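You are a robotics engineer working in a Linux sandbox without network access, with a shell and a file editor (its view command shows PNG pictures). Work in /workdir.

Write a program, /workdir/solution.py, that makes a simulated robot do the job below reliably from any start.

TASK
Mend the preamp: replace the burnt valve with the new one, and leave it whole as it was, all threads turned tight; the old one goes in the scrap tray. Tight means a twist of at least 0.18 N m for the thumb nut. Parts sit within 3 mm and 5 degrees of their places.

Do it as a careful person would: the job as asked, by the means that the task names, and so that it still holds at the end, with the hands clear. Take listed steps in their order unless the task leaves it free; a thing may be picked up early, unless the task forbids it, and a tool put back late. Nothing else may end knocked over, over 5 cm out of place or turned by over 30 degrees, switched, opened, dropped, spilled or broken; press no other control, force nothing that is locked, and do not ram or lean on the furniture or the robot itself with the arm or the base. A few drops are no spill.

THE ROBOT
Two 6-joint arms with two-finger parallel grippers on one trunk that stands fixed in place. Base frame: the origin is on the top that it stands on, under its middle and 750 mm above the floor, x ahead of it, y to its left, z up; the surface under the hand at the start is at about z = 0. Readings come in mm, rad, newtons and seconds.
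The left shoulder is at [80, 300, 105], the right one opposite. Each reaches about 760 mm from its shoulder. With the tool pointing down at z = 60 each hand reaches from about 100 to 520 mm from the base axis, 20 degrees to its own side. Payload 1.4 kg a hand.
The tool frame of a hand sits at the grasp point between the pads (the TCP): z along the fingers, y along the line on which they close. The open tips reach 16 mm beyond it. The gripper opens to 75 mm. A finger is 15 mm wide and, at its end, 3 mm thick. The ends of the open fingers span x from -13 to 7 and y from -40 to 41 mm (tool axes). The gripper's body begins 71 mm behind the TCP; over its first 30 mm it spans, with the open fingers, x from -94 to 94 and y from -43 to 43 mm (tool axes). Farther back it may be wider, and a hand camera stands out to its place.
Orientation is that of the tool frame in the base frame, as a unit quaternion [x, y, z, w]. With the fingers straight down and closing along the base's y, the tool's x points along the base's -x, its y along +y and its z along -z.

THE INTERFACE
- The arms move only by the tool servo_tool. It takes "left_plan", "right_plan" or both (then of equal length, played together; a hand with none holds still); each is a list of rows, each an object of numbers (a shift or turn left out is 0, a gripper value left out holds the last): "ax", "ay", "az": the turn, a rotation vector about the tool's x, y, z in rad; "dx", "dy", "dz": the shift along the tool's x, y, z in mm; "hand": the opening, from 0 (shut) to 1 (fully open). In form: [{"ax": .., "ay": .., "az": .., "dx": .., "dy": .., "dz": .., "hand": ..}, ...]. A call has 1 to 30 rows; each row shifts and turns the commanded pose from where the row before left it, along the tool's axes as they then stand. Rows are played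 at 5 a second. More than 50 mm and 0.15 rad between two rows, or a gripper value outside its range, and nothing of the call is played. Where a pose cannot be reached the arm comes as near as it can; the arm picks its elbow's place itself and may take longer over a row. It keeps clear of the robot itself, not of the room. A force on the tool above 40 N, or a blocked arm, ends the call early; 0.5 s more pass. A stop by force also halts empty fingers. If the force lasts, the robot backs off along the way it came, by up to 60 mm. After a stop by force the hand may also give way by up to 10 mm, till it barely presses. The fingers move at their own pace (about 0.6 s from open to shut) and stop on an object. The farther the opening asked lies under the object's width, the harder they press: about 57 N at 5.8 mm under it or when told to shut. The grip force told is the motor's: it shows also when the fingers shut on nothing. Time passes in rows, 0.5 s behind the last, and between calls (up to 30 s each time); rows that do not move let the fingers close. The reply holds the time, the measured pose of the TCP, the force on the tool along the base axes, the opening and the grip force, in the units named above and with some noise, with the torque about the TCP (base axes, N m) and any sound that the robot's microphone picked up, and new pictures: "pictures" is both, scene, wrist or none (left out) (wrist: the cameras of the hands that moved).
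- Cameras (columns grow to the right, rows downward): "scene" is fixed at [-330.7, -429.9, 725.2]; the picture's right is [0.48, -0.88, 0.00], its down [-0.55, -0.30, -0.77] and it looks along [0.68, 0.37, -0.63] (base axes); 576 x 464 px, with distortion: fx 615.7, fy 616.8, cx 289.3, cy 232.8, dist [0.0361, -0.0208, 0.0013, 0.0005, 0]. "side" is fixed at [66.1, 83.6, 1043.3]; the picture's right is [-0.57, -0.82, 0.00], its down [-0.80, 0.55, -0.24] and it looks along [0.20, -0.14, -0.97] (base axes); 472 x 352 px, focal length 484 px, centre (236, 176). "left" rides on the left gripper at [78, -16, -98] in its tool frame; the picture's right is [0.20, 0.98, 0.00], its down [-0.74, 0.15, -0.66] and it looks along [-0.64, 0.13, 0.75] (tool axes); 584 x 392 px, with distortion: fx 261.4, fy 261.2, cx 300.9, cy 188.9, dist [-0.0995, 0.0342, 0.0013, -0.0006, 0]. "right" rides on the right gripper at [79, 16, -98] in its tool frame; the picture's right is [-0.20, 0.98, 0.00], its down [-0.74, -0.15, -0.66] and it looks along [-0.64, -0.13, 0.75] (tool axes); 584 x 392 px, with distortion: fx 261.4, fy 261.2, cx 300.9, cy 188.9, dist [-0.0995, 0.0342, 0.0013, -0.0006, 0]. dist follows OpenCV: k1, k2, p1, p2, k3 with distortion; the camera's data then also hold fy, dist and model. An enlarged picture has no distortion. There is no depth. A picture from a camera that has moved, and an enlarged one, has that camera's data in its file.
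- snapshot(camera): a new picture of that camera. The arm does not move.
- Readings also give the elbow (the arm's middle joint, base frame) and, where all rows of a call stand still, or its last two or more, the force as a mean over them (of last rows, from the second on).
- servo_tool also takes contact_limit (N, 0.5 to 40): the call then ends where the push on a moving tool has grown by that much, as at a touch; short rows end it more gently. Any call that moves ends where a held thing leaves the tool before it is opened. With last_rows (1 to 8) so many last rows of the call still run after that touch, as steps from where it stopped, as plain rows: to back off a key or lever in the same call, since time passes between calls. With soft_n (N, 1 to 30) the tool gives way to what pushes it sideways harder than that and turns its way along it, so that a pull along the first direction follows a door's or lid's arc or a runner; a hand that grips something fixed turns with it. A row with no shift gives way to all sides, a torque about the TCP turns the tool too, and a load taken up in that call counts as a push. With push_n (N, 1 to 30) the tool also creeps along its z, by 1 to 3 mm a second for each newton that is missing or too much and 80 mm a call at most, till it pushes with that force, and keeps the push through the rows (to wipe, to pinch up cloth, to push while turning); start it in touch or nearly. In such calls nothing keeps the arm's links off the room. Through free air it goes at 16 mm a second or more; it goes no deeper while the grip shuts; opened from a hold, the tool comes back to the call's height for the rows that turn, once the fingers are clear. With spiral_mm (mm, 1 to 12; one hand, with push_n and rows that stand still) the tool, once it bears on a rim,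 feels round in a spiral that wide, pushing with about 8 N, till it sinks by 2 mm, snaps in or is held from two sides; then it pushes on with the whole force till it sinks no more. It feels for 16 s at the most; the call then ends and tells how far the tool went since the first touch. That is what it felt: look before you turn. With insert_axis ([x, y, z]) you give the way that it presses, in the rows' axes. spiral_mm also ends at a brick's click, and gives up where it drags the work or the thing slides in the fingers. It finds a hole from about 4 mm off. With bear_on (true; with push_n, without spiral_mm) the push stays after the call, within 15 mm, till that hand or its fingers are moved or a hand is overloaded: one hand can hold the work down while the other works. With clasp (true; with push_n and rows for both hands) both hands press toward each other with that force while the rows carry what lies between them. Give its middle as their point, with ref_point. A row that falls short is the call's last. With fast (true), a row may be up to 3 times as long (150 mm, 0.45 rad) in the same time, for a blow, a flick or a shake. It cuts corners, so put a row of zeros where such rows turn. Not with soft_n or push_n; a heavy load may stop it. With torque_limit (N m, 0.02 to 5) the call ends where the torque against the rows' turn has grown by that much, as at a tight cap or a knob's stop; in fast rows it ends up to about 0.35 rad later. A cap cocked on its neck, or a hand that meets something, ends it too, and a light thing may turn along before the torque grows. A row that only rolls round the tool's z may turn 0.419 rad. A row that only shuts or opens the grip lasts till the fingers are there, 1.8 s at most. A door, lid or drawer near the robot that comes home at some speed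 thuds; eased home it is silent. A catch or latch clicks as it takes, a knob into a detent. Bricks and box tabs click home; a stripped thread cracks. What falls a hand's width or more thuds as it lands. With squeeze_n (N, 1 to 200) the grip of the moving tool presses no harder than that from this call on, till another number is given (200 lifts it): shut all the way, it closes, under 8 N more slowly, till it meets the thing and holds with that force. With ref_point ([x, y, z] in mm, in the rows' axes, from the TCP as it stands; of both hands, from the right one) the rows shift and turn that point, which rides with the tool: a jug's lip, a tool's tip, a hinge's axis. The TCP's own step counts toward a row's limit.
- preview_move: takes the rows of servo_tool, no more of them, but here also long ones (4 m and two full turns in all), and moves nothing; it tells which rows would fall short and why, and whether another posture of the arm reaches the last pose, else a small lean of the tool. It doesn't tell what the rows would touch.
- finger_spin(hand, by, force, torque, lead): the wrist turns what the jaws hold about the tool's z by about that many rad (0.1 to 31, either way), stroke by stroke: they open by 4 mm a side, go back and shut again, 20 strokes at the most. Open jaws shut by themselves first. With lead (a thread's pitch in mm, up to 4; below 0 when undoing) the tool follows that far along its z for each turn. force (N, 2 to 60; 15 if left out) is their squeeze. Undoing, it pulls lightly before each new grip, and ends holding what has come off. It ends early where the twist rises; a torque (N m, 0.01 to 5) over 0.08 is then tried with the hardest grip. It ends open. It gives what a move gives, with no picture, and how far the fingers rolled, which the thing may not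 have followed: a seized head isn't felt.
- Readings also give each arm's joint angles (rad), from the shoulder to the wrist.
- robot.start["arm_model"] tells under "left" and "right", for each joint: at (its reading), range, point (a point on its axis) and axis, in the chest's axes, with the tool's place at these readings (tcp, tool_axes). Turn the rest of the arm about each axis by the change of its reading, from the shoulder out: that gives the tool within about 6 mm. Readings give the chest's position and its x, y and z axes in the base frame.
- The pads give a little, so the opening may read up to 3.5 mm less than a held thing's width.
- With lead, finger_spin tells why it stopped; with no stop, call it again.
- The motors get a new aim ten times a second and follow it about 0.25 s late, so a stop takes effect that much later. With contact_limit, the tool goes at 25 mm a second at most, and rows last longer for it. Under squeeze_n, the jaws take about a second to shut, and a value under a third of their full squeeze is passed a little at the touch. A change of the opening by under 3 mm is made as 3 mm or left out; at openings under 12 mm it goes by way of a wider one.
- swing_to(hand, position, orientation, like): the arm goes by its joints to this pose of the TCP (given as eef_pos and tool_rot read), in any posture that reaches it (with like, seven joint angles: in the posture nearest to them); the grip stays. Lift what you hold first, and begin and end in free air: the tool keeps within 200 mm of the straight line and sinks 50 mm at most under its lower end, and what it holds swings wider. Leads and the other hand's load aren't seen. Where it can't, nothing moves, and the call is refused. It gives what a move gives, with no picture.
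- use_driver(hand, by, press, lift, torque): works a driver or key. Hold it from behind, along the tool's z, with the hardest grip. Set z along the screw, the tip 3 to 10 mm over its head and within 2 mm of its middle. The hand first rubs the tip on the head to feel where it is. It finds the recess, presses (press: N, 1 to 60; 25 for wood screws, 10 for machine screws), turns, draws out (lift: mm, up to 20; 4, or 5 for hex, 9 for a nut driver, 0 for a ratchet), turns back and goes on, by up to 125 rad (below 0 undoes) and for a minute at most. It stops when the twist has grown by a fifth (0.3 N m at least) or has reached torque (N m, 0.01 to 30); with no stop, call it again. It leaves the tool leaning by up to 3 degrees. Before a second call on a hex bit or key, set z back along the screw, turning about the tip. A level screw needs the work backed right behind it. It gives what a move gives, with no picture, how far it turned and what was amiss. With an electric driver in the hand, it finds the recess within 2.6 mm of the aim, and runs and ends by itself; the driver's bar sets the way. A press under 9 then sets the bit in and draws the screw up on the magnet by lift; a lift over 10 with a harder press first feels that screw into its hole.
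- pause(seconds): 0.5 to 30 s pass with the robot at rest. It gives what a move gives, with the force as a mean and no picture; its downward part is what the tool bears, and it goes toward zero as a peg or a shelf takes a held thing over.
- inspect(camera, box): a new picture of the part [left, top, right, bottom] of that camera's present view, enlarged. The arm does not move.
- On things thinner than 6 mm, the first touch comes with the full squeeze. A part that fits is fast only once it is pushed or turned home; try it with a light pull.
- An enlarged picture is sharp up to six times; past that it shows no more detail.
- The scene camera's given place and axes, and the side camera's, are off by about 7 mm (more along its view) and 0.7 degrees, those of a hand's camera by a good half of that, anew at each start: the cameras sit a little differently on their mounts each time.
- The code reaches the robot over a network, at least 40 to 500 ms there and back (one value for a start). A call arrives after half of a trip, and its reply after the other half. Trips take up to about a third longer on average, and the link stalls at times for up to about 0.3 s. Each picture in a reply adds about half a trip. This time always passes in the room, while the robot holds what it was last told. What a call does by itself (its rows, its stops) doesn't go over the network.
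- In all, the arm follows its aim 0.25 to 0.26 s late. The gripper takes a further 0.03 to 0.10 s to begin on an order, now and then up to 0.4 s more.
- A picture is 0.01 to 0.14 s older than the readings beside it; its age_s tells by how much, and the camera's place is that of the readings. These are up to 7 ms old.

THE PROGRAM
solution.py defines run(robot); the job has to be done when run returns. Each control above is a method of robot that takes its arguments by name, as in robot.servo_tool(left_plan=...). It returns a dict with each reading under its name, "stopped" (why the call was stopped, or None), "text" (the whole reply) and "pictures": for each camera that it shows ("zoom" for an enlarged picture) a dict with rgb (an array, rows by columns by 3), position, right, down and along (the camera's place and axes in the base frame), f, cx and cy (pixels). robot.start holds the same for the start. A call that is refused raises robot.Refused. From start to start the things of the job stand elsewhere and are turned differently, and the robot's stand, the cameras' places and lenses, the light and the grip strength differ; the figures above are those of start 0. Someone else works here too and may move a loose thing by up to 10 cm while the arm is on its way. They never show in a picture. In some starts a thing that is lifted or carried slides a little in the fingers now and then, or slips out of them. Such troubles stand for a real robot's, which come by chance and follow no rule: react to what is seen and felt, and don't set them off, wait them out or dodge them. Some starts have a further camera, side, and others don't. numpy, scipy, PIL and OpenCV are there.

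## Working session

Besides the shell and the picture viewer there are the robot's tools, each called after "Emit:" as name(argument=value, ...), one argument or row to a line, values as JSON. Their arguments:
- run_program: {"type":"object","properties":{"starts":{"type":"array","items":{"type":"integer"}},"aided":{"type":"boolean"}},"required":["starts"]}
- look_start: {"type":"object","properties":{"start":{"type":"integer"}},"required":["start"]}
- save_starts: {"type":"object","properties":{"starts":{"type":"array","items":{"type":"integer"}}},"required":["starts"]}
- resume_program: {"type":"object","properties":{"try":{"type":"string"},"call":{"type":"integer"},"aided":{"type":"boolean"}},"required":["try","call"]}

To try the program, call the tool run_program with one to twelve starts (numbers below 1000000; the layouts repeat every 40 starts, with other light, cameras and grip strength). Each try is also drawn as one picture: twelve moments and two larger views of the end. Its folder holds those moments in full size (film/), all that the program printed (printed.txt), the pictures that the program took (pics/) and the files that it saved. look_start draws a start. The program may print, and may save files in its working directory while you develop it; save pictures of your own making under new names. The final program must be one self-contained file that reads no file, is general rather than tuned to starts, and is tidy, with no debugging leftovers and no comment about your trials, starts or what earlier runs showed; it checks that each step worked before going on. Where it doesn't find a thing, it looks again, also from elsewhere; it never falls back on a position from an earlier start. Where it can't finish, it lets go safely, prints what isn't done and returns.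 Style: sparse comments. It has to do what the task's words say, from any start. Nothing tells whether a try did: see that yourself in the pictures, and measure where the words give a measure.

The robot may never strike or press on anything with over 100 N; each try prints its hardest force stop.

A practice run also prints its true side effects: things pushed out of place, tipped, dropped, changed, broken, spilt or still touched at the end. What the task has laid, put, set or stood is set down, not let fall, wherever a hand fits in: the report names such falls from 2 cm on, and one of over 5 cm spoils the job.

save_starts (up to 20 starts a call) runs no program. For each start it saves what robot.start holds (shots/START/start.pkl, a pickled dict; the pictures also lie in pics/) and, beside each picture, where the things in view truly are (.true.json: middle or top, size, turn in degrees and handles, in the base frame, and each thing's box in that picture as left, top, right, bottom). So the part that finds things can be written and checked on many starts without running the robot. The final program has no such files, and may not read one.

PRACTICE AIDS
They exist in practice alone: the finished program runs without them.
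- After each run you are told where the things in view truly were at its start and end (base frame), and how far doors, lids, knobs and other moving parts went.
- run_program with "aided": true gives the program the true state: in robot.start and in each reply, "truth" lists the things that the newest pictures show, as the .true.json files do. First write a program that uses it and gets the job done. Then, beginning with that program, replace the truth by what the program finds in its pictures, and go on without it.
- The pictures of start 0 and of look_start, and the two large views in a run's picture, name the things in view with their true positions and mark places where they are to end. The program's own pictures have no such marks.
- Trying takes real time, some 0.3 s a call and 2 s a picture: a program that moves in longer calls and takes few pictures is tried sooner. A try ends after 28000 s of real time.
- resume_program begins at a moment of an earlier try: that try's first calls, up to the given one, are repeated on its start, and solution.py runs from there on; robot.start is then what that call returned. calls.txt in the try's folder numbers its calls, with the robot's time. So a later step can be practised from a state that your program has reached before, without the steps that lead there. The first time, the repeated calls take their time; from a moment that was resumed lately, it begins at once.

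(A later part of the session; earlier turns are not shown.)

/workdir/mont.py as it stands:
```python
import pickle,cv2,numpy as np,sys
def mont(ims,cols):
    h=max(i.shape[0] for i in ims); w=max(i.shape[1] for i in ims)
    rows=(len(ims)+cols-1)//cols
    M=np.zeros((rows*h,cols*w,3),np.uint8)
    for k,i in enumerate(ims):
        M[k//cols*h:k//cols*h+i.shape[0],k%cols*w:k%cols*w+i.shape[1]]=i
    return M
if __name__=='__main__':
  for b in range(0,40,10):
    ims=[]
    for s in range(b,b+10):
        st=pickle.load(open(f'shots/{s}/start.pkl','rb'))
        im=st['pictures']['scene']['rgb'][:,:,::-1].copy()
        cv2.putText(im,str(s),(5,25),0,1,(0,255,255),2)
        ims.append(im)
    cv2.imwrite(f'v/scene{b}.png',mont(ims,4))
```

View /workdir/v/scene0.png

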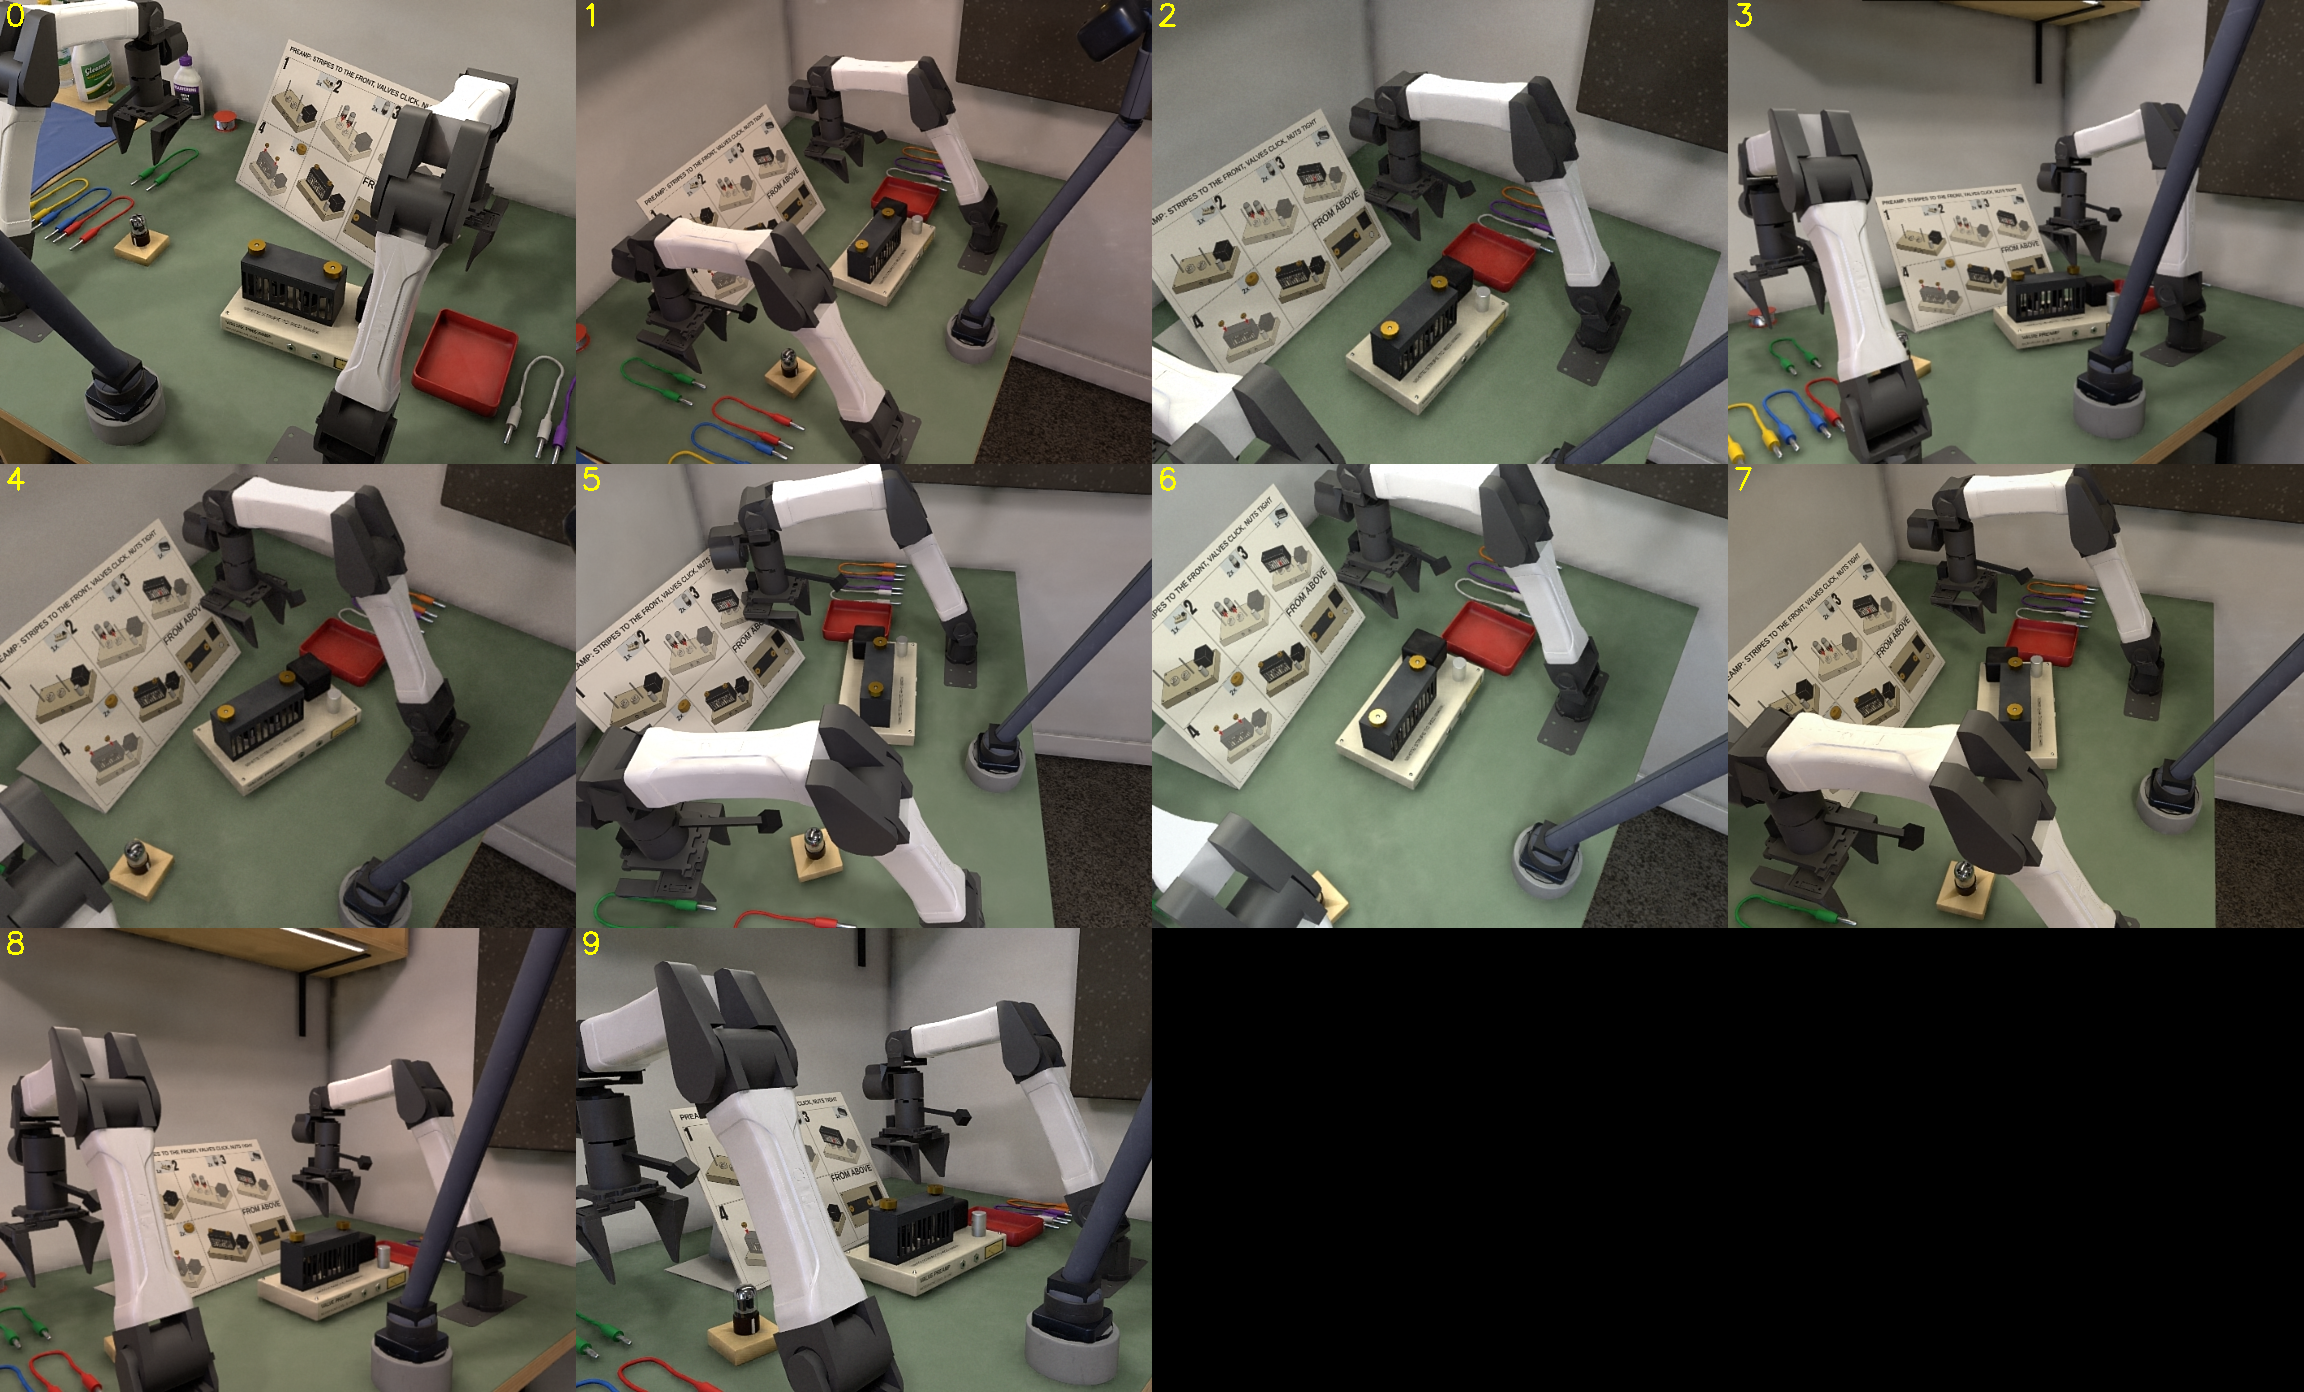

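```bash
cd /workdir; cat > tr.py <<'E'
import json,pickle
import numpy as np
def truth(s):
    T={}
    for c in ['scene','side','left','right']:
        try: d=json.load(open(f'/workdir/shots/{s}/pics/000_{c}.true.json'))
        except: continue
        for t in d['things']:
            if 'centre' in t: T[(t['name'],tuple(t['centre']))]=t
    return list(T.values())
if __name__=='__main__':
  for s in range(40):
    T=truth(s)
    st=pickle.load(open(f'shots/{s}/start.pkl','rb'))
    g=lambda n:[ (int(t['centre'][0]),int(t['centre'][1]),int(t['yaw'])) for t in T if t['name']==n]
    print(s,len(st['pictures']),'pre',g('preamp'),'burnt',g('burnt valve'),'v',g('valve'),'tray',g('scrap tray'), 'R',np.round(st['right_eef_pos']),'L',np.round(st['left_eef_pos']), sorted(set(t['name'] for t in T if 'plug' not in t['name'] and 'lead' not in t['name'])-{'preamp','burnt valve','valve','scrap tray','thumb nut','valve cage','valve holder'}))
E
python3 tr.py
```

```text
0 4 pre [(273, -148, -84)] burnt [(271, -134, -84)] v [(266, -82, -84), (275, 204, -86)] tray [(307, -376, -88)] R [ 397. -296.  119.] L [397. 296. 113.] []
1 4 pre [(256, -152, -94)] burnt [] v [(285, 221, -101)] tray [(288, -372, -88)] R [ 398. -295.  123.] L [397. 295. 108.] []
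2 4 pre [(300, -144, -96)] burnt [(301, -130, -96)] v [(307, -78, -96), (272, 177, -106)] tray [(307, -373, -93)] R [ 397. -296.  119.] L [398. 296. 119.] []
3 4 pre [(272, -189, -111)] burnt [(277, -176, -111)] v [(295, -127, -111), (308, 163, -74)] tray [(280, -422, -90)] R [ 305. -296.  124.] L [398. 295. 120.] []
4 4 pre [(301, -189, -107)] burnt [(305, -175, -107)] v [(320, -126, -107), (310, 144, -81)] tray [] R [ 399. -296.  120.] L [397. 296. 114.] []
5 4 pre [(227, -157, -87)] burnt [] v [(285, 207, -66)] tray [] R [ 388. -221.  123.] L [396. 295. 116.] []
6 4 pre [(307, -150, -91)] burnt [(307, -136, -91)] v [(308, -84, -91), (271, 208, -107)] tray [] R [ 399. -296.  119.] L [398. 295. 113.] []
7 4 pre [(299, -141, -76)] burnt [] v [(280, 224, -89)] tray [(297, -369, -88)] R [ 397. -296.  119.] L [397. 295. 113.] []
8 4 pre [(275, -154, -88)] burnt [(274, -140, -88)] v [(273, -88, -88), (301, 227, -95)] tray [(300, -368, -90)] R [ 396. -295.  120.] L [396. 295. 113.] []
9 4 pre [(303, -153, -92)] burnt [(304, -139, -92)] v [(305, -87, -92), (314, 215, -98)] tray [(296, -372, -89)] R [ 397. -296.  119.] L [397. 295. 112.] []
10 4 pre [(251, -191, -74)] burnt [] v [(300, 160, -102)] tray [] R [ 298. -247.  128.] L [393. 295. 123.] []
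11 4 pre [(247, -138, -102)] burnt [(250, -125, -102)] v [(260, -74, -102), (308, 187, -94)] tray [(285, -363, -88)] R [ 397. -295.  119.] L [398. 295. 112.] []
12 4 pre [(268, -144, -103)] burnt [(271, -131, -103)] v [(283, -80, -103), (319, 206, -56)] tray [(292, -378, -91)] R [ 397. -295.  119.] L [397. 296. 112.] []
13 4 pre [(278, -143, -99)] burnt [] v [(287, 205, -74)] tray [(300, -368, -90)] R [ 396. -296.  120.] L [398. 295. 107.] []
14 4 pre [(292, -146, -79)] burnt [] v [(300, 209, -86)] tray [(269, -372, -89)] R [ 398. -295.  119.] L [398. 296. 114.] []
15 4 pre [(297, -139, -102)] burnt [(300, -125, -102)] v [(311, -74, -102), (310, 223, -88)] tray [(282, -365, -91)] R [ 398. -295.  119.] L [397. 296. 113.] []
16 4 pre [(306, -142, -98)] burnt [(308, -128, -98)] v [(316, -77, -98), (312, 186, -68)] tray [(302, -375, -91)] R [ 399. -295.  120.] L [397. 295. 114.] []
17 4 pre [(238, -171, -108)] burnt [(242, -158, -108)] v [(259, -109, -108), (316, 168, -93)] tray [] R [ 397. -296.  119.] L [399. 295. 112.] []
18 4 pre [(258, -150, -95)] burnt [(259, -136, -95)] v [(263, -85, -95), (318, 233, -96)] tray [(300, -368, -90)] R [ 397. -296.  119.] L [397. 295. 118.] []
19 4 pre [(233, -145, -100)] burnt [(235, -131, -100)] v [(244, -80, -100), (310, 188, -93)] tray [(261, -364, -89)] R [ 394. -295.  123.] L [398. 296. 116.] []
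20 4 pre [(279, -146, -103)] burnt [(282, -133, -103)] v [(293, -82, -103), (288, 183, -82)] tray [(298, -366, -89)] R [ 397. -295.  119.] L [397. 296. 113.] []
21 4 pre [(263, -155, -94)] burnt [(264, -141, -94)] v [(267, -90, -94), (283, 202, -97)] tray [(305, -370, -90)] R [ 396. -295.  120.] L [396. 295. 113.] []
22 4 pre [(261, -148, -76)] burnt [(258, -135, -76)] v [(245, -84, -76), (277, 214, -64)] tray [(283, -373, -87)] R [ 397. -295.  120.] L [393. 295. 116.] []
23 4 pre [(237, -142, -94)] burnt [(238, -128, -94)] v [(241, -76, -94), (280, 189, -113)] tray [(284, -363, -82)] R [ 398. -295.  119.] L [396. 296. 112.] []
24 4 pre [(247, -145, -97)] burnt [(248, -131, -97)] v [(255, -80, -97), (287, 193, -62)] tray [(310, -376, -92)] R [ 398. -295.  119.] L [396. 295. 112.] []
25 4 pre [(273, -152, -97)] burnt [(275, -138, -97)] v [(281, -87, -97), (315, 187, -95)] tray [(272, -375, -92)] R [ 398. -295.  120.] L [397. 295. 107.] []
26 4 pre [(303, -149, -99)] burnt [(305, -135, -99)] v [(313, -84, -99), (299, 186, -88)] tray [(300, -368, -90)] R [ 398. -295.  119.] L [397. 295. 113.] []
27 4 pre [(256, -142, -93)] burnt [] v [(281, 239, -78)] tray [(262, -364, -100)] R [ 398. -296.  120.] L [397. 295. 114.] []
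28 4 pre [(233, -172, -92)] burnt [(234, -158, -92)] v [(236, -106, -92), (276, 159, -104)] tray [] R [ 396. -295.  119.] L [392. 295. 114.] []
29 4 pre [(245, -141, -90)] burnt [(245, -127, -90)] v [(245, -75, -90), (302, 208, -76)] tray [(317, -372, -85)] R [ 398. -295.  119.] L [397. 295. 113.] []
30 4 pre [(289, -138, -102)] burnt [(292, -125, -102)] v [(303, -74, -102), (283, 193, -64)] tray [(316, -365, -92)] R [ 395. -295.  121.] L [399. 295. 121.] []
31 4 pre [(259, -146, -76)] burnt [] v [(319, 218, -92)] tray [(280, -374, -91)] R [ 397. -295.  119.] L [399. 295. 112.] []
32 4 pre [(303, -150, -94)] burnt [(304, -136, -94)] v [(308, -84, -94), (273, 217, -91)] tray [(304, -375, -90)] R [ 394. -296.  122.] L [392. 296. 116.] []
33 4 pre [(280, -143, -73)] burnt [] v [(271, 242, -101)] tray [(300, -368, -90)] R [ 398. -296.  119.] L [396. 295. 112.] []
34 4 pre [(244, -140, -103)] burnt [(247, -126, -103)] v [(259, -76, -103), (290, 238, -88)] tray [(296, -373, -88)] R [ 397. -296.  119.] L [397. 295. 113.] []
35 4 pre [(251, -148, -86)] burnt [(250, -134, -86)] v [(246, -82, -86), (307, 187, -80)] tray [(271, -365, -85)] R [ 398. -295.  119.] L [397. 295. 112.] []
36 4 pre [(245, -157, -86)] burnt [(244, -143, -86)] v [(240, -91, -86), (282, 219, -85)] tray [(300, -368, -90)] R [ 395. -295.  125.] L [398. 295. 118.] []
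37 4 pre [(233, -149, -84)] burnt [] v [(278, 232, -67)] tray [(312, -371, -86)] R [ 397. -296.  119.] L [397. 296. 112.] []
38 4 pre [(228, -141, -88)] burnt [(228, -127, -88)] v [(226, -75, -88), (278, 194, -124)] tray [(276, -368, -86)] R [ 397. -295.  119.] L [397. 295. 113.] []
39 4 pre [(282, -161, -90)] burnt [(282, -147, -90)] v [(282, -95, -90), (315, 189, -106)] tray [(300, -368, -90)] R [ 394. -296.  124.] L [396. 295. 118.] []
```

```bash
cd /workdir; cat > solution.py <<'E'
import numpy as np, cv2, pickle
from scipy.spatial.transform import Rotation as Rot

def show(r):
    print(r['text'])

def run(robot):
    s=robot.start
    print(list(s.keys()))
    r=robot.inspect(camera='side',box=[10,0,260,150])
    print(r['text']); print({k:(v if k!='rgb' else v.shape) for k,v in r['pictures']['zoom'].items()})
    r=robot.inspect(camera='side',box=[190,85,345,225])
    r=robot.inspect(camera='scene',box=[215,230,385,375])
    r=robot.inspect(camera='scene',box=[105,205,175,270])
    r=robot.inspect(camera='scene',box=[230,35,440,245])
    r=robot.inspect(camera='right',box=[0,0,584,392])
    print({k:(v if k!='rgb' else v.shape) for k,v in r['pictures']['zoom'].items()})
    r=robot.inspect(camera='right',box=[200,100,400,230])
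    print({k:(v if k!='rgb' else v.shape) for k,v in r['pictures']['zoom'].items()})
    # test of rows
    r=robot.servo_tool(right_plan=[{'dz':-40}]*3,left_plan=[{'dz':-40}]*3,pictures='both'); show(r)
    r=robot.servo_tool(right_plan=[{}]*3,left_plan=[{}]*3); show(r)
    r=robot.servo_tool(right_plan=[{'dy':40}]*4+[{}]*2,left_plan=[{'dy':-25}]*4+[{}]*2,pictures='both'); show(r)
    r=robot.servo_tool(right_plan=[{'ay':0.1}]*4+[{}]*2,left_plan=[{}]*6,pictures='both'); show(r)
    r=robot.servo_tool(right_plan=[{'ay':-0.1}]*4+[{}]*2,left_plan=[{}]*6); show(r)
    print(list(r.keys()))
    r=robot.preview_move(right_plan=[{'dx':100,'ay':-0.6}]); print(r)
E
```

```text
(no output)
```

Emit:
run_program(
  starts=[0],
  aided=true,
)

```text
start 0: the program ran to its end; ended at 8 s after 13 calls; force stops 0; side effects: none; picture: runs/003_start0/film.png
truly, at the start (base frame, mm): preamp middle [273.0, -148.0, 64.0], turned -84.0 degrees; valve cage middle [269.0, -108.0, 75.0], turned -84.0 degrees; valve middle [266.0, -82.0, 73.0], turned -84.0 degrees; valve middle [275.0, 204.0, 42.0], turned -86.0 degrees; thumb nut middle [263.0, -47.0, 121.0], turned -84.0 degrees; thumb nut middle [275.0, -169.0, 121.0], turned -84.0 degrees; burnt valve middle [271.0, -134.0, 73.0], turned -84.0 degrees; scrap tray inside top [307.0, -376.0, 4.0], turned -88.0 degrees; green plug middle [452.0, 309.0, 7.0], turned -90.0 degrees; red lead middle [334.0, 329.0, 4.0]; green plug middle [452.0, 349.0, 7.0], turned -90.0 degrees; blue lead middle [334.0, 389.0, 4.0]; scrap tray middle [307.0, -376.0, 15.0], turned -88.0 degrees; red plug middle [242.0, 309.0, 7.0], turned -90.0 degrees; valve holder middle [275.0, 204.0, 10.0], turned -86.0 degrees;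 green lead middle [545.0, 329.0, 4.0]
truly, at the end (base frame, mm): preamp middle [273.0, -148.0, 64.0], turned -84.0 degrees; valve cage middle [269.0, -108.0, 75.0], turned -84.0 degrees; valve middle [266.0, -82.0, 73.0], turned -84.0 degrees; valve middle [275.0, 204.0, 42.0], turned -86.0 degrees; thumb nut middle [263.0, -47.0, 121.0], turned -84.0 degrees; thumb nut middle [275.0, -169.0, 121.0], turned -84.0 degrees; burnt valve middle [271.0, -134.0, 73.0], turned -84.0 degrees; scrap tray inside top [307.0, -376.0, 4.0], turned -88.0 degrees; green plug middle [452.0, 309.0, 7.0], turned -90.0 degrees; valve holder middle [275.0, 204.0, 10.0], turned -86.0 degrees; red lead middle [334.0, 329.0, 4.0]; green plug middle [452.0, 349.0, 7.0], turned -90.0 degrees; red plug middle [242.0, 309.0, 7.0], turned -90.0 degrees; blue lead middle [334.0, 389.0, 4.0]; leaflet middle [568.0, -52.0, 133.0], turned -107.0 degrees; green lead middle [545.0, 329.0, 4.0]
', "left joints allow a turn about the tool's z of", "right joints allow a turn about the tool's z of", 'chest position', 'chest axes', 'truth', 'pictures']
{'stopped': None, 'text': 'every row is in reach', 'every row is in reach': '', 'truth': [{'name': 'preamp', 'centre': [273.0, -148.0, 64.0], 'size': [260.0, 150.0, 128.0], 'yaw': -84.0, 'tilt': 0, 'foot_top_z': [0.0, 128.0]}, {'name': 'valve cage', 'centre': [269.0, -108.0, 75.0], 'size': [150.0, 56.0, 78.0], 'yaw': -84.0, 'tilt': 0, 'foot_top_z': [36.0, 114.0]}, {'name': 'valve', 'centre': [266.0, -82.0, 73.0], 'size': [32.0, 32.0, 72.0], 'yaw': -84.0, 'tilt': 0, 'foot_top_z': [38.0, 109.0]}, {'name': 'valve', 'centre': [275.0, 204.0, 42.0], 'size': [32.0, 32.0, 72.0], 'yaw': -86.0, 'tilt': 0, 'foot_top_z': [7.0, 78.0]}, {'name': 'thumb nut', 'centre':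 [263.0, -47.0, 121.0], 'size': [27.0, 27.0, 15.0], 'yaw': -84.0, 'tilt': 0, 'foot_top_z': [114.0, 129.0]}, {'name': 'thumb nut', 'centre': [275.0, -169.0, 121.0], 'size': [27.0, 27.0, 15.0], 'yaw': -84.0, 'tilt': 0, 'foot_top_z': [114.0, 129.0]}, {'name': 'burnt valve', 'centre': [271.0, -134.0, 73.0], 'size': [32.0, 32.0, 72.0], 'yaw': -84.0, 'tilt': 0, 'foot_top_z': [38.0, 109.0]}, {'name': 'scrap tray inside', 'top': [307.0, -376.0, 4.0], 'size': [110.0, 140.0], 'yaw': -88.0}, {'name': 'green plug', 'centre': [452.0, 309.0, 7.0], 'size': [14.0, 14.0, 74.0], 'yaw': -90.0, 'tilt': 90, 'foot_top_z': [0.0, 14.0]}, {'name': 'valve holder', 'centre': [275.0, 204.0, 10.0], 'size': [70.0, 70.0, 20.0], 'yaw': -86.0, 'tilt': 0, 'foot_top_z': [0.0, 20.0]}, {'name': 'red lead', 'centre': [334.0, 329.0, 4.0], 'corners': [[376.0, 343.0, 2.0], [277.0, 349.0, 7.0], [277.0, 309.0, 7.0], [374.0, 310.0, 2.0]], 'top_z': 7.0}, {'name': 'green plug', 'centre': [452.0, 349.0, 7.0], 'size': [14.0, 14.0, 74.0], 'yaw': -90.0, 'tilt': 90, 'foot_top_z': [0.0, 14.0]}, {'name': 'red plug', 'centre': [242.0, 309.0, 7.0], 'size': [14.0, 14.0, 74.0], 'yaw': -90.0, 'tilt': 90, 'foot_top_z': [0.0, 14.0]}, {'name': 'blue lead', 'centre': [334.0, 389.0, 4.0], 'corners': [[377.0, 403.0, 2.0], [277.0, 409.0, 7.0], [277.0, 369.0, 7.0], [379.0, 373.0, 2.0]], 'top_z': 7.0}, {'name': 'leaflet', 'centre': [568.0, -52.0, 133.0], 'size': [420.0, 193.0, 265.0], 'yaw': -107.0, 'tilt': 0, 'foot_top_z': [0.0, 265.0]}, {'name': 'green lead', 'centre': [545.0, 329.0, 4.0], 'corners': [[590.0, 339.0, 2.0], [487.0, 349.0, 7.0], [487.0, 309.0, 7.0], [590.0, 312.0, 2.0]], 'top_z': 7.0}], 'pictures': {}}
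```

```bash
cd /workdir; ls runs/003_start0 runs/003_start0/*/; cat runs/003_start0/calls.txt; head -c 7000 runs/003_start0/printed.txt
```

```text
runs/003_start0:
calls.txt
film
film.png
pics
printed.txt
solution.py

runs/003_start0/film/:
00_0s.png
01_0s.png
02_2s.png
03_2s.png
04_2s.png
05_5s.png
06_5s.png
07_6s.png
08_6s.png
09_6s.png
10_8s.png
11_8s.png

runs/003_start0/pics/:
000_left.json
000_left.png
000_right.json
000_right.png
000_scene.json
000_scene.png
000_side.json
000_side.png
001_zoom.json
001_zoom.png
002_zoom.json
002_zoom.png
003_zoom.json
003_zoom.png
004_zoom.json
004_zoom.png
005_zoom.json
005_zoom.png
006_zoom.json
006_zoom.png
007_zoom.json
007_zoom.png
008_left.json
008_left.png
008_right.json
008_right.png
008_scene.json
008_scene.png
010_left.json
010_left.png
010_right.json
010_right.png
010_scene.json
010_scene.png
011_left.json
011_left.png
011_right.json
011_right.png
011_scene.json
011_scene.png
1 0.1 s inspect
2 0.3 s inspect
3 0.5 s inspect
4 0.7 s inspect
5 0.9 s inspect
6 1.1 s inspect
7 1.3 s inspect
8 2.2 s servo_tool
9 3.6 s servo_tool
10 4.8 s servo_tool
11 5.9 s servo_tool
12 7.9 s servo_tool
13 8.1 s preview_move
['stopped', 'text', 't', 'left_eef_pos', 'left_tool_rot', 'left_contact_force', 'left_ft_torque', 'left_width', 'left_finger_force', 'left_joint angles', 'left_elbow', 'right_eef_pos', 'right_tool_rot', 'right_contact_force', 'right_ft_torque', 'right_width', 'right_finger_force', 'right_joint angles', 'right_elbow', 'chest position', 'chest axes', 'truth', 'pictures', 'arm_model']
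1.89 times; it has an f, cx and cy of its own
{'position': array([  66.1,   83.6, 1043.3]), 'right': array([-0.5708, -0.8211,  0.    ]), 'down': array([-0.7963,  0.5535, -0.2441]), 'along': array([ 0.2004, -0.1393, -0.9698]), 'f': 913.0, 'cx': 426.7, 'cy': 332.3, 'age_s': 0.048, 'rgb': (352, 472, 3)}
{'position': array([ 322.6, -278.8,  219.8]), 'right': array([2.052e-01, 9.787e-01, 3.000e-04]), 'down': array([ 0.7591, -0.1593,  0.6312]), 'along': array([ 0.6179, -0.1292, -0.7756]), 'f': 242.6, 'cx': 300.2, 'cy': 189.9, 'age_s': 0.037, 'rgb': (391, 584, 3)}
{'position': array([ 322.6, -278.8,  219.8]), 'right': array([2.052e-01, 9.787e-01, 3.000e-04]), 'down': array([ 0.7591, -0.1593,  0.6312]), 'along': array([ 0.6179, -0.1292, -0.7756]), 'f': 743.2, 'cx': 294.3, 'cy': 266.2, 'age_s': 0.037, 'rgb': (391, 584, 3)}
t: 2.2
left_eef_pos: [397.6, 295.3, 149.3]
left_tool_rot: [0.0, 1.0, -0.003, -0.005]
left_contact_force: [-3.1, -0.8, -0.6]
left_ft_torque: [-0.02, -0.01, -0.04]
left_width: 75.1
left_finger_force: 0.0
left_joint angles: [0.009, 0.457, 0.0, 1.166, 1.529, 1.564, 0.009]
left_elbow: [195.9, 299.1, 342.1]
left hand out of reach, approached as far as the arm can: row 1 (row 1: joint 4 at its end (1 is at the shoulder); short by 6.0 mm and 0.0 rad)
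right_eef_pos: [397.9, -295.1, 146.4]
right_tool_rot: [0.001, 1.0, 0.004, -0.011]
right_contact_force: [-1.1, -0.1, 0.1]
right_ft_torque: [0.0, -0.02, -0.01]
right_width: 75.1
right_finger_force: 0.0
right_joint angles: [0.01, 0.466, 0.0, 1.168, 1.529, 1.564, 0.012]
right_elbow: [197.9, -299.0, 340.9]
right hand out of reach, approached as far as the arm can: row 1 (row 1: joint 4 at its end (1 is at the shoulder); short by 15.0 mm and 0.0 rad)
left joints allow a turn about the tool's z of: [2.094, -2.094]
right joints allow a turn about the tool's z of: [2.094, -2.094]
chest position: [-0.0, 0.1, 104.9]
chest axes: [[1.0, 0.0, 0.0], [0.0, 1.0, 0.0], [0.0, 0.0, 1.0]]
t: 3.6
left_eef_pos: [397.8, 295.5, 149.0]
left_tool_rot: [-0.001, 1.0, -0.004, -0.005]
left_contact_force: [-2.0, 0.2, -1.3]
left_mean force: [-1.77, 0.04, -0.84]
left_ft_torque: [-0.01, 0.03, 0.02]
left_width: 75.1
left_finger_force: 0.2
left_joint angles: [0.009, 0.457, 0.0, 1.166, 1.529, 1.564, 0.009]
left_elbow: [196.8, 298.8, 341.9]
right_eef_pos: [398.0, -295.0, 146.3]
right_tool_rot: [0.001, 1.0, 0.004, -0.01]
right_contact_force: [-2.1, -0.3, -0.7]
right_mean force: [-1.23, 0.02, -0.35]
right_ft_torque: [0.01, -0.03, -0.03]
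right_width: 75.1
right_finger_force: 0.2
right_joint angles: [0.01, 0.466, 0.0, 1.168, 1.529, 1.564, 0.012]
right_elbow: [198.9, -299.0, 341.2]
left joints allow a turn about the tool's z of: [2.094, -2.094]
right joints allow a turn about the tool's z of: [2.094, -2.094]
chest position: [-0.0, 0.1, 104.9]
chest axes: [[1.0, 0.0, 0.0], [0.0, 1.0, 0.0], [0.0, 0.0, 1.0]]
t: 4.8
left_eef_pos: [395.1, 222.8, 149.1]
left_tool_rot: [0.002, 1.0, -0.004, -0.003]
left_contact_force: [1.0, 0.0, 1.1]
left_ft_torque: [0.0, 0.02, -0.02]
left_width: 75.1
left_finger_force: 0.0
left_joint angles: [0.197, 0.475, 0.0, 1.141, 1.531, 1.56, 0.194]
left_elbow: [197.9, 272.9, 340.0]
right_eef_pos: [394.5, -198.1, 142.8]
right_tool_rot: [-0.001, 1.0, 0.004, -0.01]
right_contact_force: [-3.2, -1.1, -1.7]
right_ft_torque: [-0.01, -0.01, 0.03]
right_width: 75.1
right_finger_force: 0.0
right_joint angles: [0.258, 0.506, 0.0, 1.121, 1.531, 1.559, 0.257]
right_elbow: [203.0, -261.9, 336.0]
right hand out of reach, approached as far as the arm can: row 3 (row 3: joint 4 at its end (1 is at the shoulder); short by 21.0 mm and 0.0 rad)
left joints allow a turn about the tool's z of: [2.269, -1.92]
right joints allow a turn about the tool's z of: [1.745, -2.443]
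chest position: [-0.0, 0.1, 104.9]
chest axes: [[1.0, 0.0, 0.0], [0.0, 1.0, 0.0], [0.0, 0.0, 1.0]]
t: 5.9
left_eef_pos: [394.9, 222.7, 148.9]
left_tool_rot: [0.002, 1.0, -0.004, -0.003]
left_contact_force: [1.0, 0.1, 0.3]
left_ft_torque: [0.0, 0.0, 0.01]
left_width: 75.1
left_finger_force: 0.1
left_joint angles: [0.197, 0.475, 0.0, 1.141, 1.532, 1.56, 0.194]
left_elbow: [198.0, 272.0, 340.1]
right_eef_pos: [394.7, -198.0, 142.8]
right_tool_rot: [-0.001, 1.0, 0.003, -0.009]
right_contact_force: [-1.5, -1.3, -0.3]
right_ft_torque: [-0.01, 0.01, 0.03]
right_width: 75.1
right_finger_force: 0.0
right_joint angles: [0.258, 0.506, 0.0, 1.121, 1.531, 1.559, 0.257]
right_elbow: [203.0, -261.9, 336.0]
right hand out of reach, approached as far as the arm can: row 1 (row 1: joint 4 at its end (1 is at the shoulder); short by 2.0 mm and 0.105 rad)
left joints allow a turn about the tool's z of: [2.269, -1.92]
right joints allow a turn about the tool's z of: [1.745, -2.443]
chest position: [-0.0, 0.1, 104.9]
chest axes: [[1.0, 0.0, 0.0], [0.0, 1.0, 0.0], [0.0, 0.0, 1.0]]
t: 7.9
left_eef_pos: [394.9, 222.7, 148.9]
left_tool_rot: [0.002, 1.0, -0.004, -0.003]
left_contact_force: [-0.9, 1.5, -0.4]
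left_mean force: [-0.72, 0.24, 0.07]
left_ft_torque: [0.03, 0.0, -0.02]
left_width: 75.1
left_finger_force: 0.1
left_joint angles: [0.197, 0.475, 0.0, 1.141, 1.532, 1.56, 0.194]
left_elbow: [198.0, 272.0, 340.1]
right_eef_pos: [396.3, -196.6, 139.5]
right_tool_rot: [0.001, 0.984, 0.006, 0.179]
right_contact_force: [1.2, 0.4, 0.2]
right_mean force: [1.49, -0.01, 0.71]
right_ft_torque: [0.03, 0.01, -0.02]
right_width: 75.1
right_finger_force: 0.1
right_joint angles: [0.307, 0.143, 0.0, 1.614, 1.037, 1.667, 0.293]
right_elbow: [115.1, -283.0, 365.9]
left joints allow a turn about the tool's z of: [2.269, -1.92]
right joints allow a turn about the tool's z of: [1.745, -2.443]
chest position: [-0.0, 0.1, 104.9]
chest axes: [[1.0, 0.0, 0.0], [0.0, 1.0, 0.0], [0.0, 0.0, 1.0]]
['stopped', 'text', 't', 'left_eef_pos', 'left_tool_rot', 'left_contact_force', 'left_mean force', 'left_ft_torque', 'left_width', 'left_finger_force', 'left_joint angles', 'left_elbow', 'right_eef_pos', 'right_tool_rot', 'right_contact_force', 'right_mean force', 'right_ft_torque', 'right_width', 'right_finger_force', 'right_joint angles', 'right_elbow', "left joints allow a turn about the tool's z of", "right joints allow a turn about the tool's z of", 'chest position', 'chest axes', 'truth', 'pictures']
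{'stopped': None, 'text': 'every row is in reach', 'every row is in reach': '', 'truth': [{'name': 'preamp', 'centre': [273.0, -148.0, 64.0], 'size': [260.0, 150.0, 128.0], 'yaw': -84.0, 'tilt': 0, 'foot_top_z': [0.0, 128.0]}, {'name': 'valve cage', 'centre': [269.0, -108.0, 75.0], 'size': [150.0, 56.0, 78.0], 'yaw': -84.0, 'tilt': 0, 'foot_top_z': [36.0, 114.0]}, {'name': 'valve'
```

```bash
cd /workdir; python3 -c "
from mont import *
p='runs/003_start0/pics/'
ims=[cv2.imread(p+f'00{i}_zoom.png') for i in range(1,8)]+[cv2.imread(p+'010_right.png'),cv2.imread(p+'010_left.png')]
cv2.imwrite('v/a.png',mont(ims,3))"
```

```text
(no output)
```

View /workdir/v/a.png

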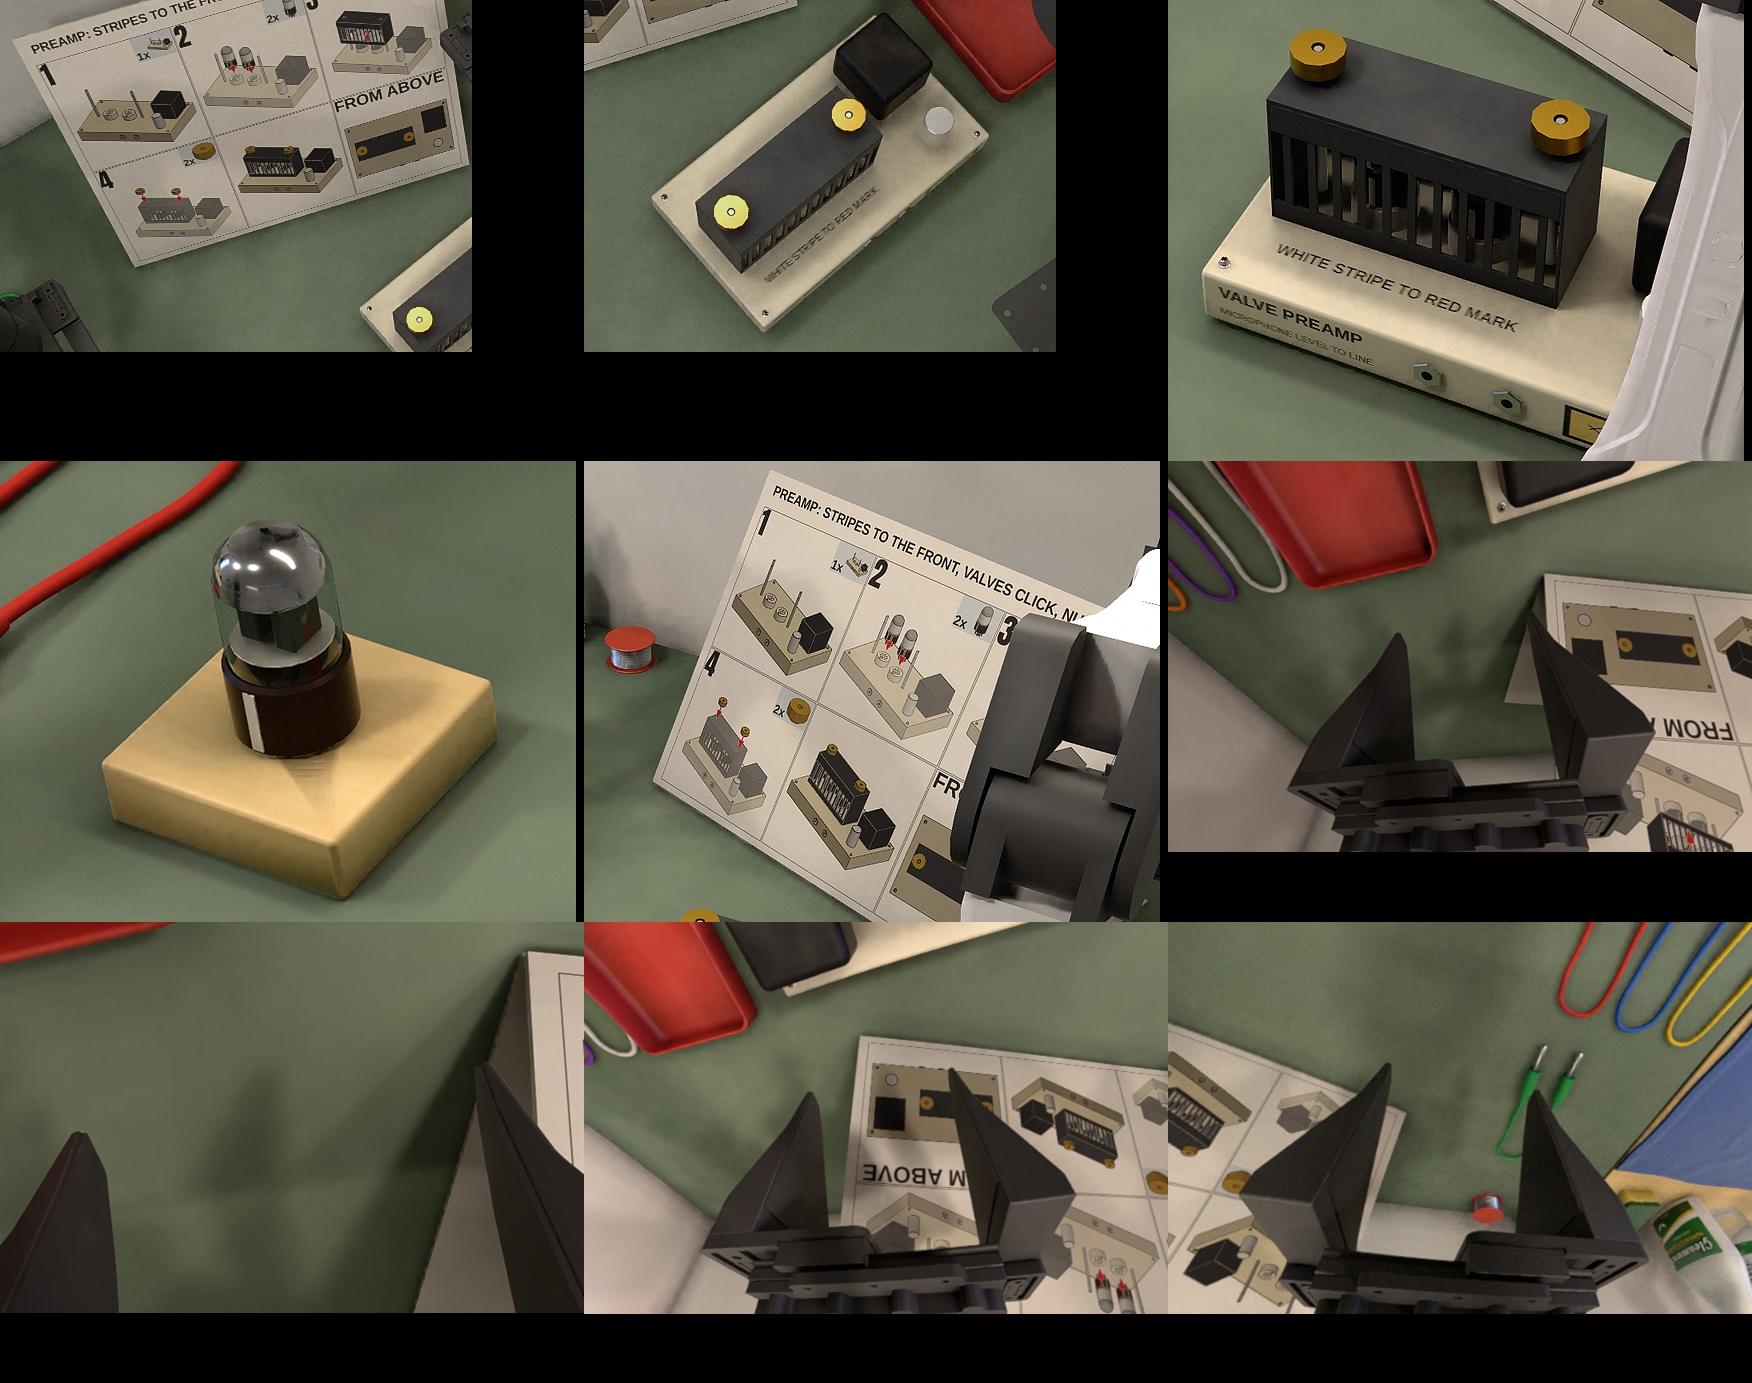

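```bash
cd /workdir; cat > kin.py <<'E'
import numpy as np,pickle
from scipy.spatial.transform import Rotation as Rot
from scipy.optimize import least_squares
class Kin:
    def __init__(s,m,chest):
        idx=[i for i in range(7) if np.linalg.norm(m['axis'][i])>0.5]
        s.idx=idx
        s.q0=np.array(m['at'])[idx]; s.lim=np.array(m['range'])[idx]
        s.pt=np.array(m['point'])[idx]+chest; a=np.array(m['axis'])[idx]; s.ax=a/np.linalg.norm(a,axis=1)[:,None]
        s.p0=np.array(m['tcp'])+chest; s.R0=Rot.from_matrix(np.array(m['tool_axes']).T).as_matrix()
    def fk(s,q,full=False):
        R=np.eye(3);t=np.zeros(3);P=[];A=[]
        for i in range(6):
            P.append(R@s.pt[i]+t);A.append(R@s.ax[i])
            Ri=Rot.from_rotvec(s.ax[i]*(q[i]-s.q0[i])).as_matrix()
            t=R@(s.pt[i]-Ri@s.pt[i])+t;R=R@Ri
        if full: return R@s.p0+t,R@s.R0,np.array(P),np.array(A)
        return R@s.p0+t,R@s.R0
    def ik(s,p,R,q=None):
        q=s.q0.copy() if q is None else q.copy()
        for it in range(60):
            pp,RR,P,A=s.fk(q,True)
            e=np.r_[p-pp,200*Rot.from_matrix(R@RR.T).as_rotvec()]
            if np.linalg.norm(e)<0.01:break
            J=np.vstack([np.cross(A,pp-P).T,200*A.T])
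            dq=np.linalg.solve(J.T@J+25*np.eye(6),J.T@e)
            q=q+dq*min(1,0.4/np.abs(dq).max())
        return q,np.linalg.norm(e),np.min(np.minimum(q-s.lim[:,0],s.lim[:,1]-q))
def tool(yaw,pitch=0):
    return (Rot.from_euler('z',yaw)*Rot.from_euler('y',np.pi-pitch)).as_matrix()
if __name__=='__main__':
    st=pickle.load(open('shots/0/start.pkl','rb'))
    K=Kin(st['arm_model']['right'],np.array(st['chest position']))
    for pitch in (0,10,20,30,45):
        print('pitch',pitch,tool(0,np.radians(pitch))[:,2])
        for r in range(140,700,30):
            ok=[z for z in range(0,420,5) if (lambda o:o[1]<1 and o[2]>0)(K.ik(np.array([60+r,-300,z]),tool(0,np.radians(pitch))))]
            print('  r',r,(min(ok),max(ok)) if ok else None,end=';')
        print()
E
python3 kin.py
```

```text
pitch 0 [ 1.2246468e-16  0.0000000e+00 -1.0000000e+00]
  r 140 (0, 165);  r 170 (0, 170);  r 200 (0, 175);  r 230 (0, 175);  r 260 (0, 175);  r 290 (0, 170);  r 320 (0, 160);  r 350 (0, 145);  r 380 (0, 125);  r 410 (0, 100);  r 440 (0, 65);  r 470 (0, 5);  r 500 None;  r 530 None;  r 560 None;  r 590 None;  r 620 None;  r 650 None;  r 680 None;
pitch 10 [ 0.17364818  0.         -0.98480775]
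  r 140 (0, 190);  r 170 (0, 200);  r 200 (0, 210);  r 230 (0, 215);  r 260 (0, 215);  r 290 (0, 215);  r 320 (0, 205);  r 350 (0, 195);  r 380 (0, 185);  r 410 (0, 165);  r 440 (0, 140);  r 470 (0, 100);  r 500 (0, 50);  r 530 None;  r 560 None;  r 590 None;  r 620 None;  r 650 None;  r 680 None;
pitch 20 [ 0.34202014  0.         -0.93969262]
  r 140 (0, 220);  r 170 (0, 235);  r 200 (0, 245);  r 230 (0, 255);  r 260 (0, 260);  r 290 (0, 260);  r 320 (0, 255);  r 350 (0, 245);  r 380 (0, 235);  r 410 (0, 220);  r 440 (0, 200);  r 470 (0, 175);  r 500 (0, 135);  r 530 (0, 80);  r 560 (0, 0);  r 590 None;  r 620 None;  r 650 None;  r 680 None;
pitch 30 [ 0.5        0.        -0.8660254]
  r 140 (0, 255);  r 170 (0, 275);  r 200 (0, 290);  r 230 (0, 295);  r 260 (0, 305);  r 290 (0, 305);  r 320 (0, 305);  r 350 (0, 295);  r 380 (0, 290);  r 410 (0, 275);  r 440 (0, 260);  r 470 (0, 235);  r 500 (0, 205);  r 530 (0, 165);  r 560 (0, 115);  r 590 (0, 45);  r 620 None;  r 650 None;  r 680 None;
pitch 45 [ 0.70710678  0.         -0.70710678]
  r 140 (0, 325);  r 170 (0, 345);  r 200 (0, 360);  r 230 (0, 370);  r 260 (0, 375);  r 290 (0, 375);  r 320 (0, 375);  r 350 (0, 370);  r 380 (0, 365);  r 410 (0, 350);  r 440 (0, 335);  r 470 (0, 315);  r 500 (0, 290);  r 530 (0, 260);  r 560 (0, 230);  r 590 (0, 190);  r 620 (0, 135);  r 650 (0, 65);  r 680 None;
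```

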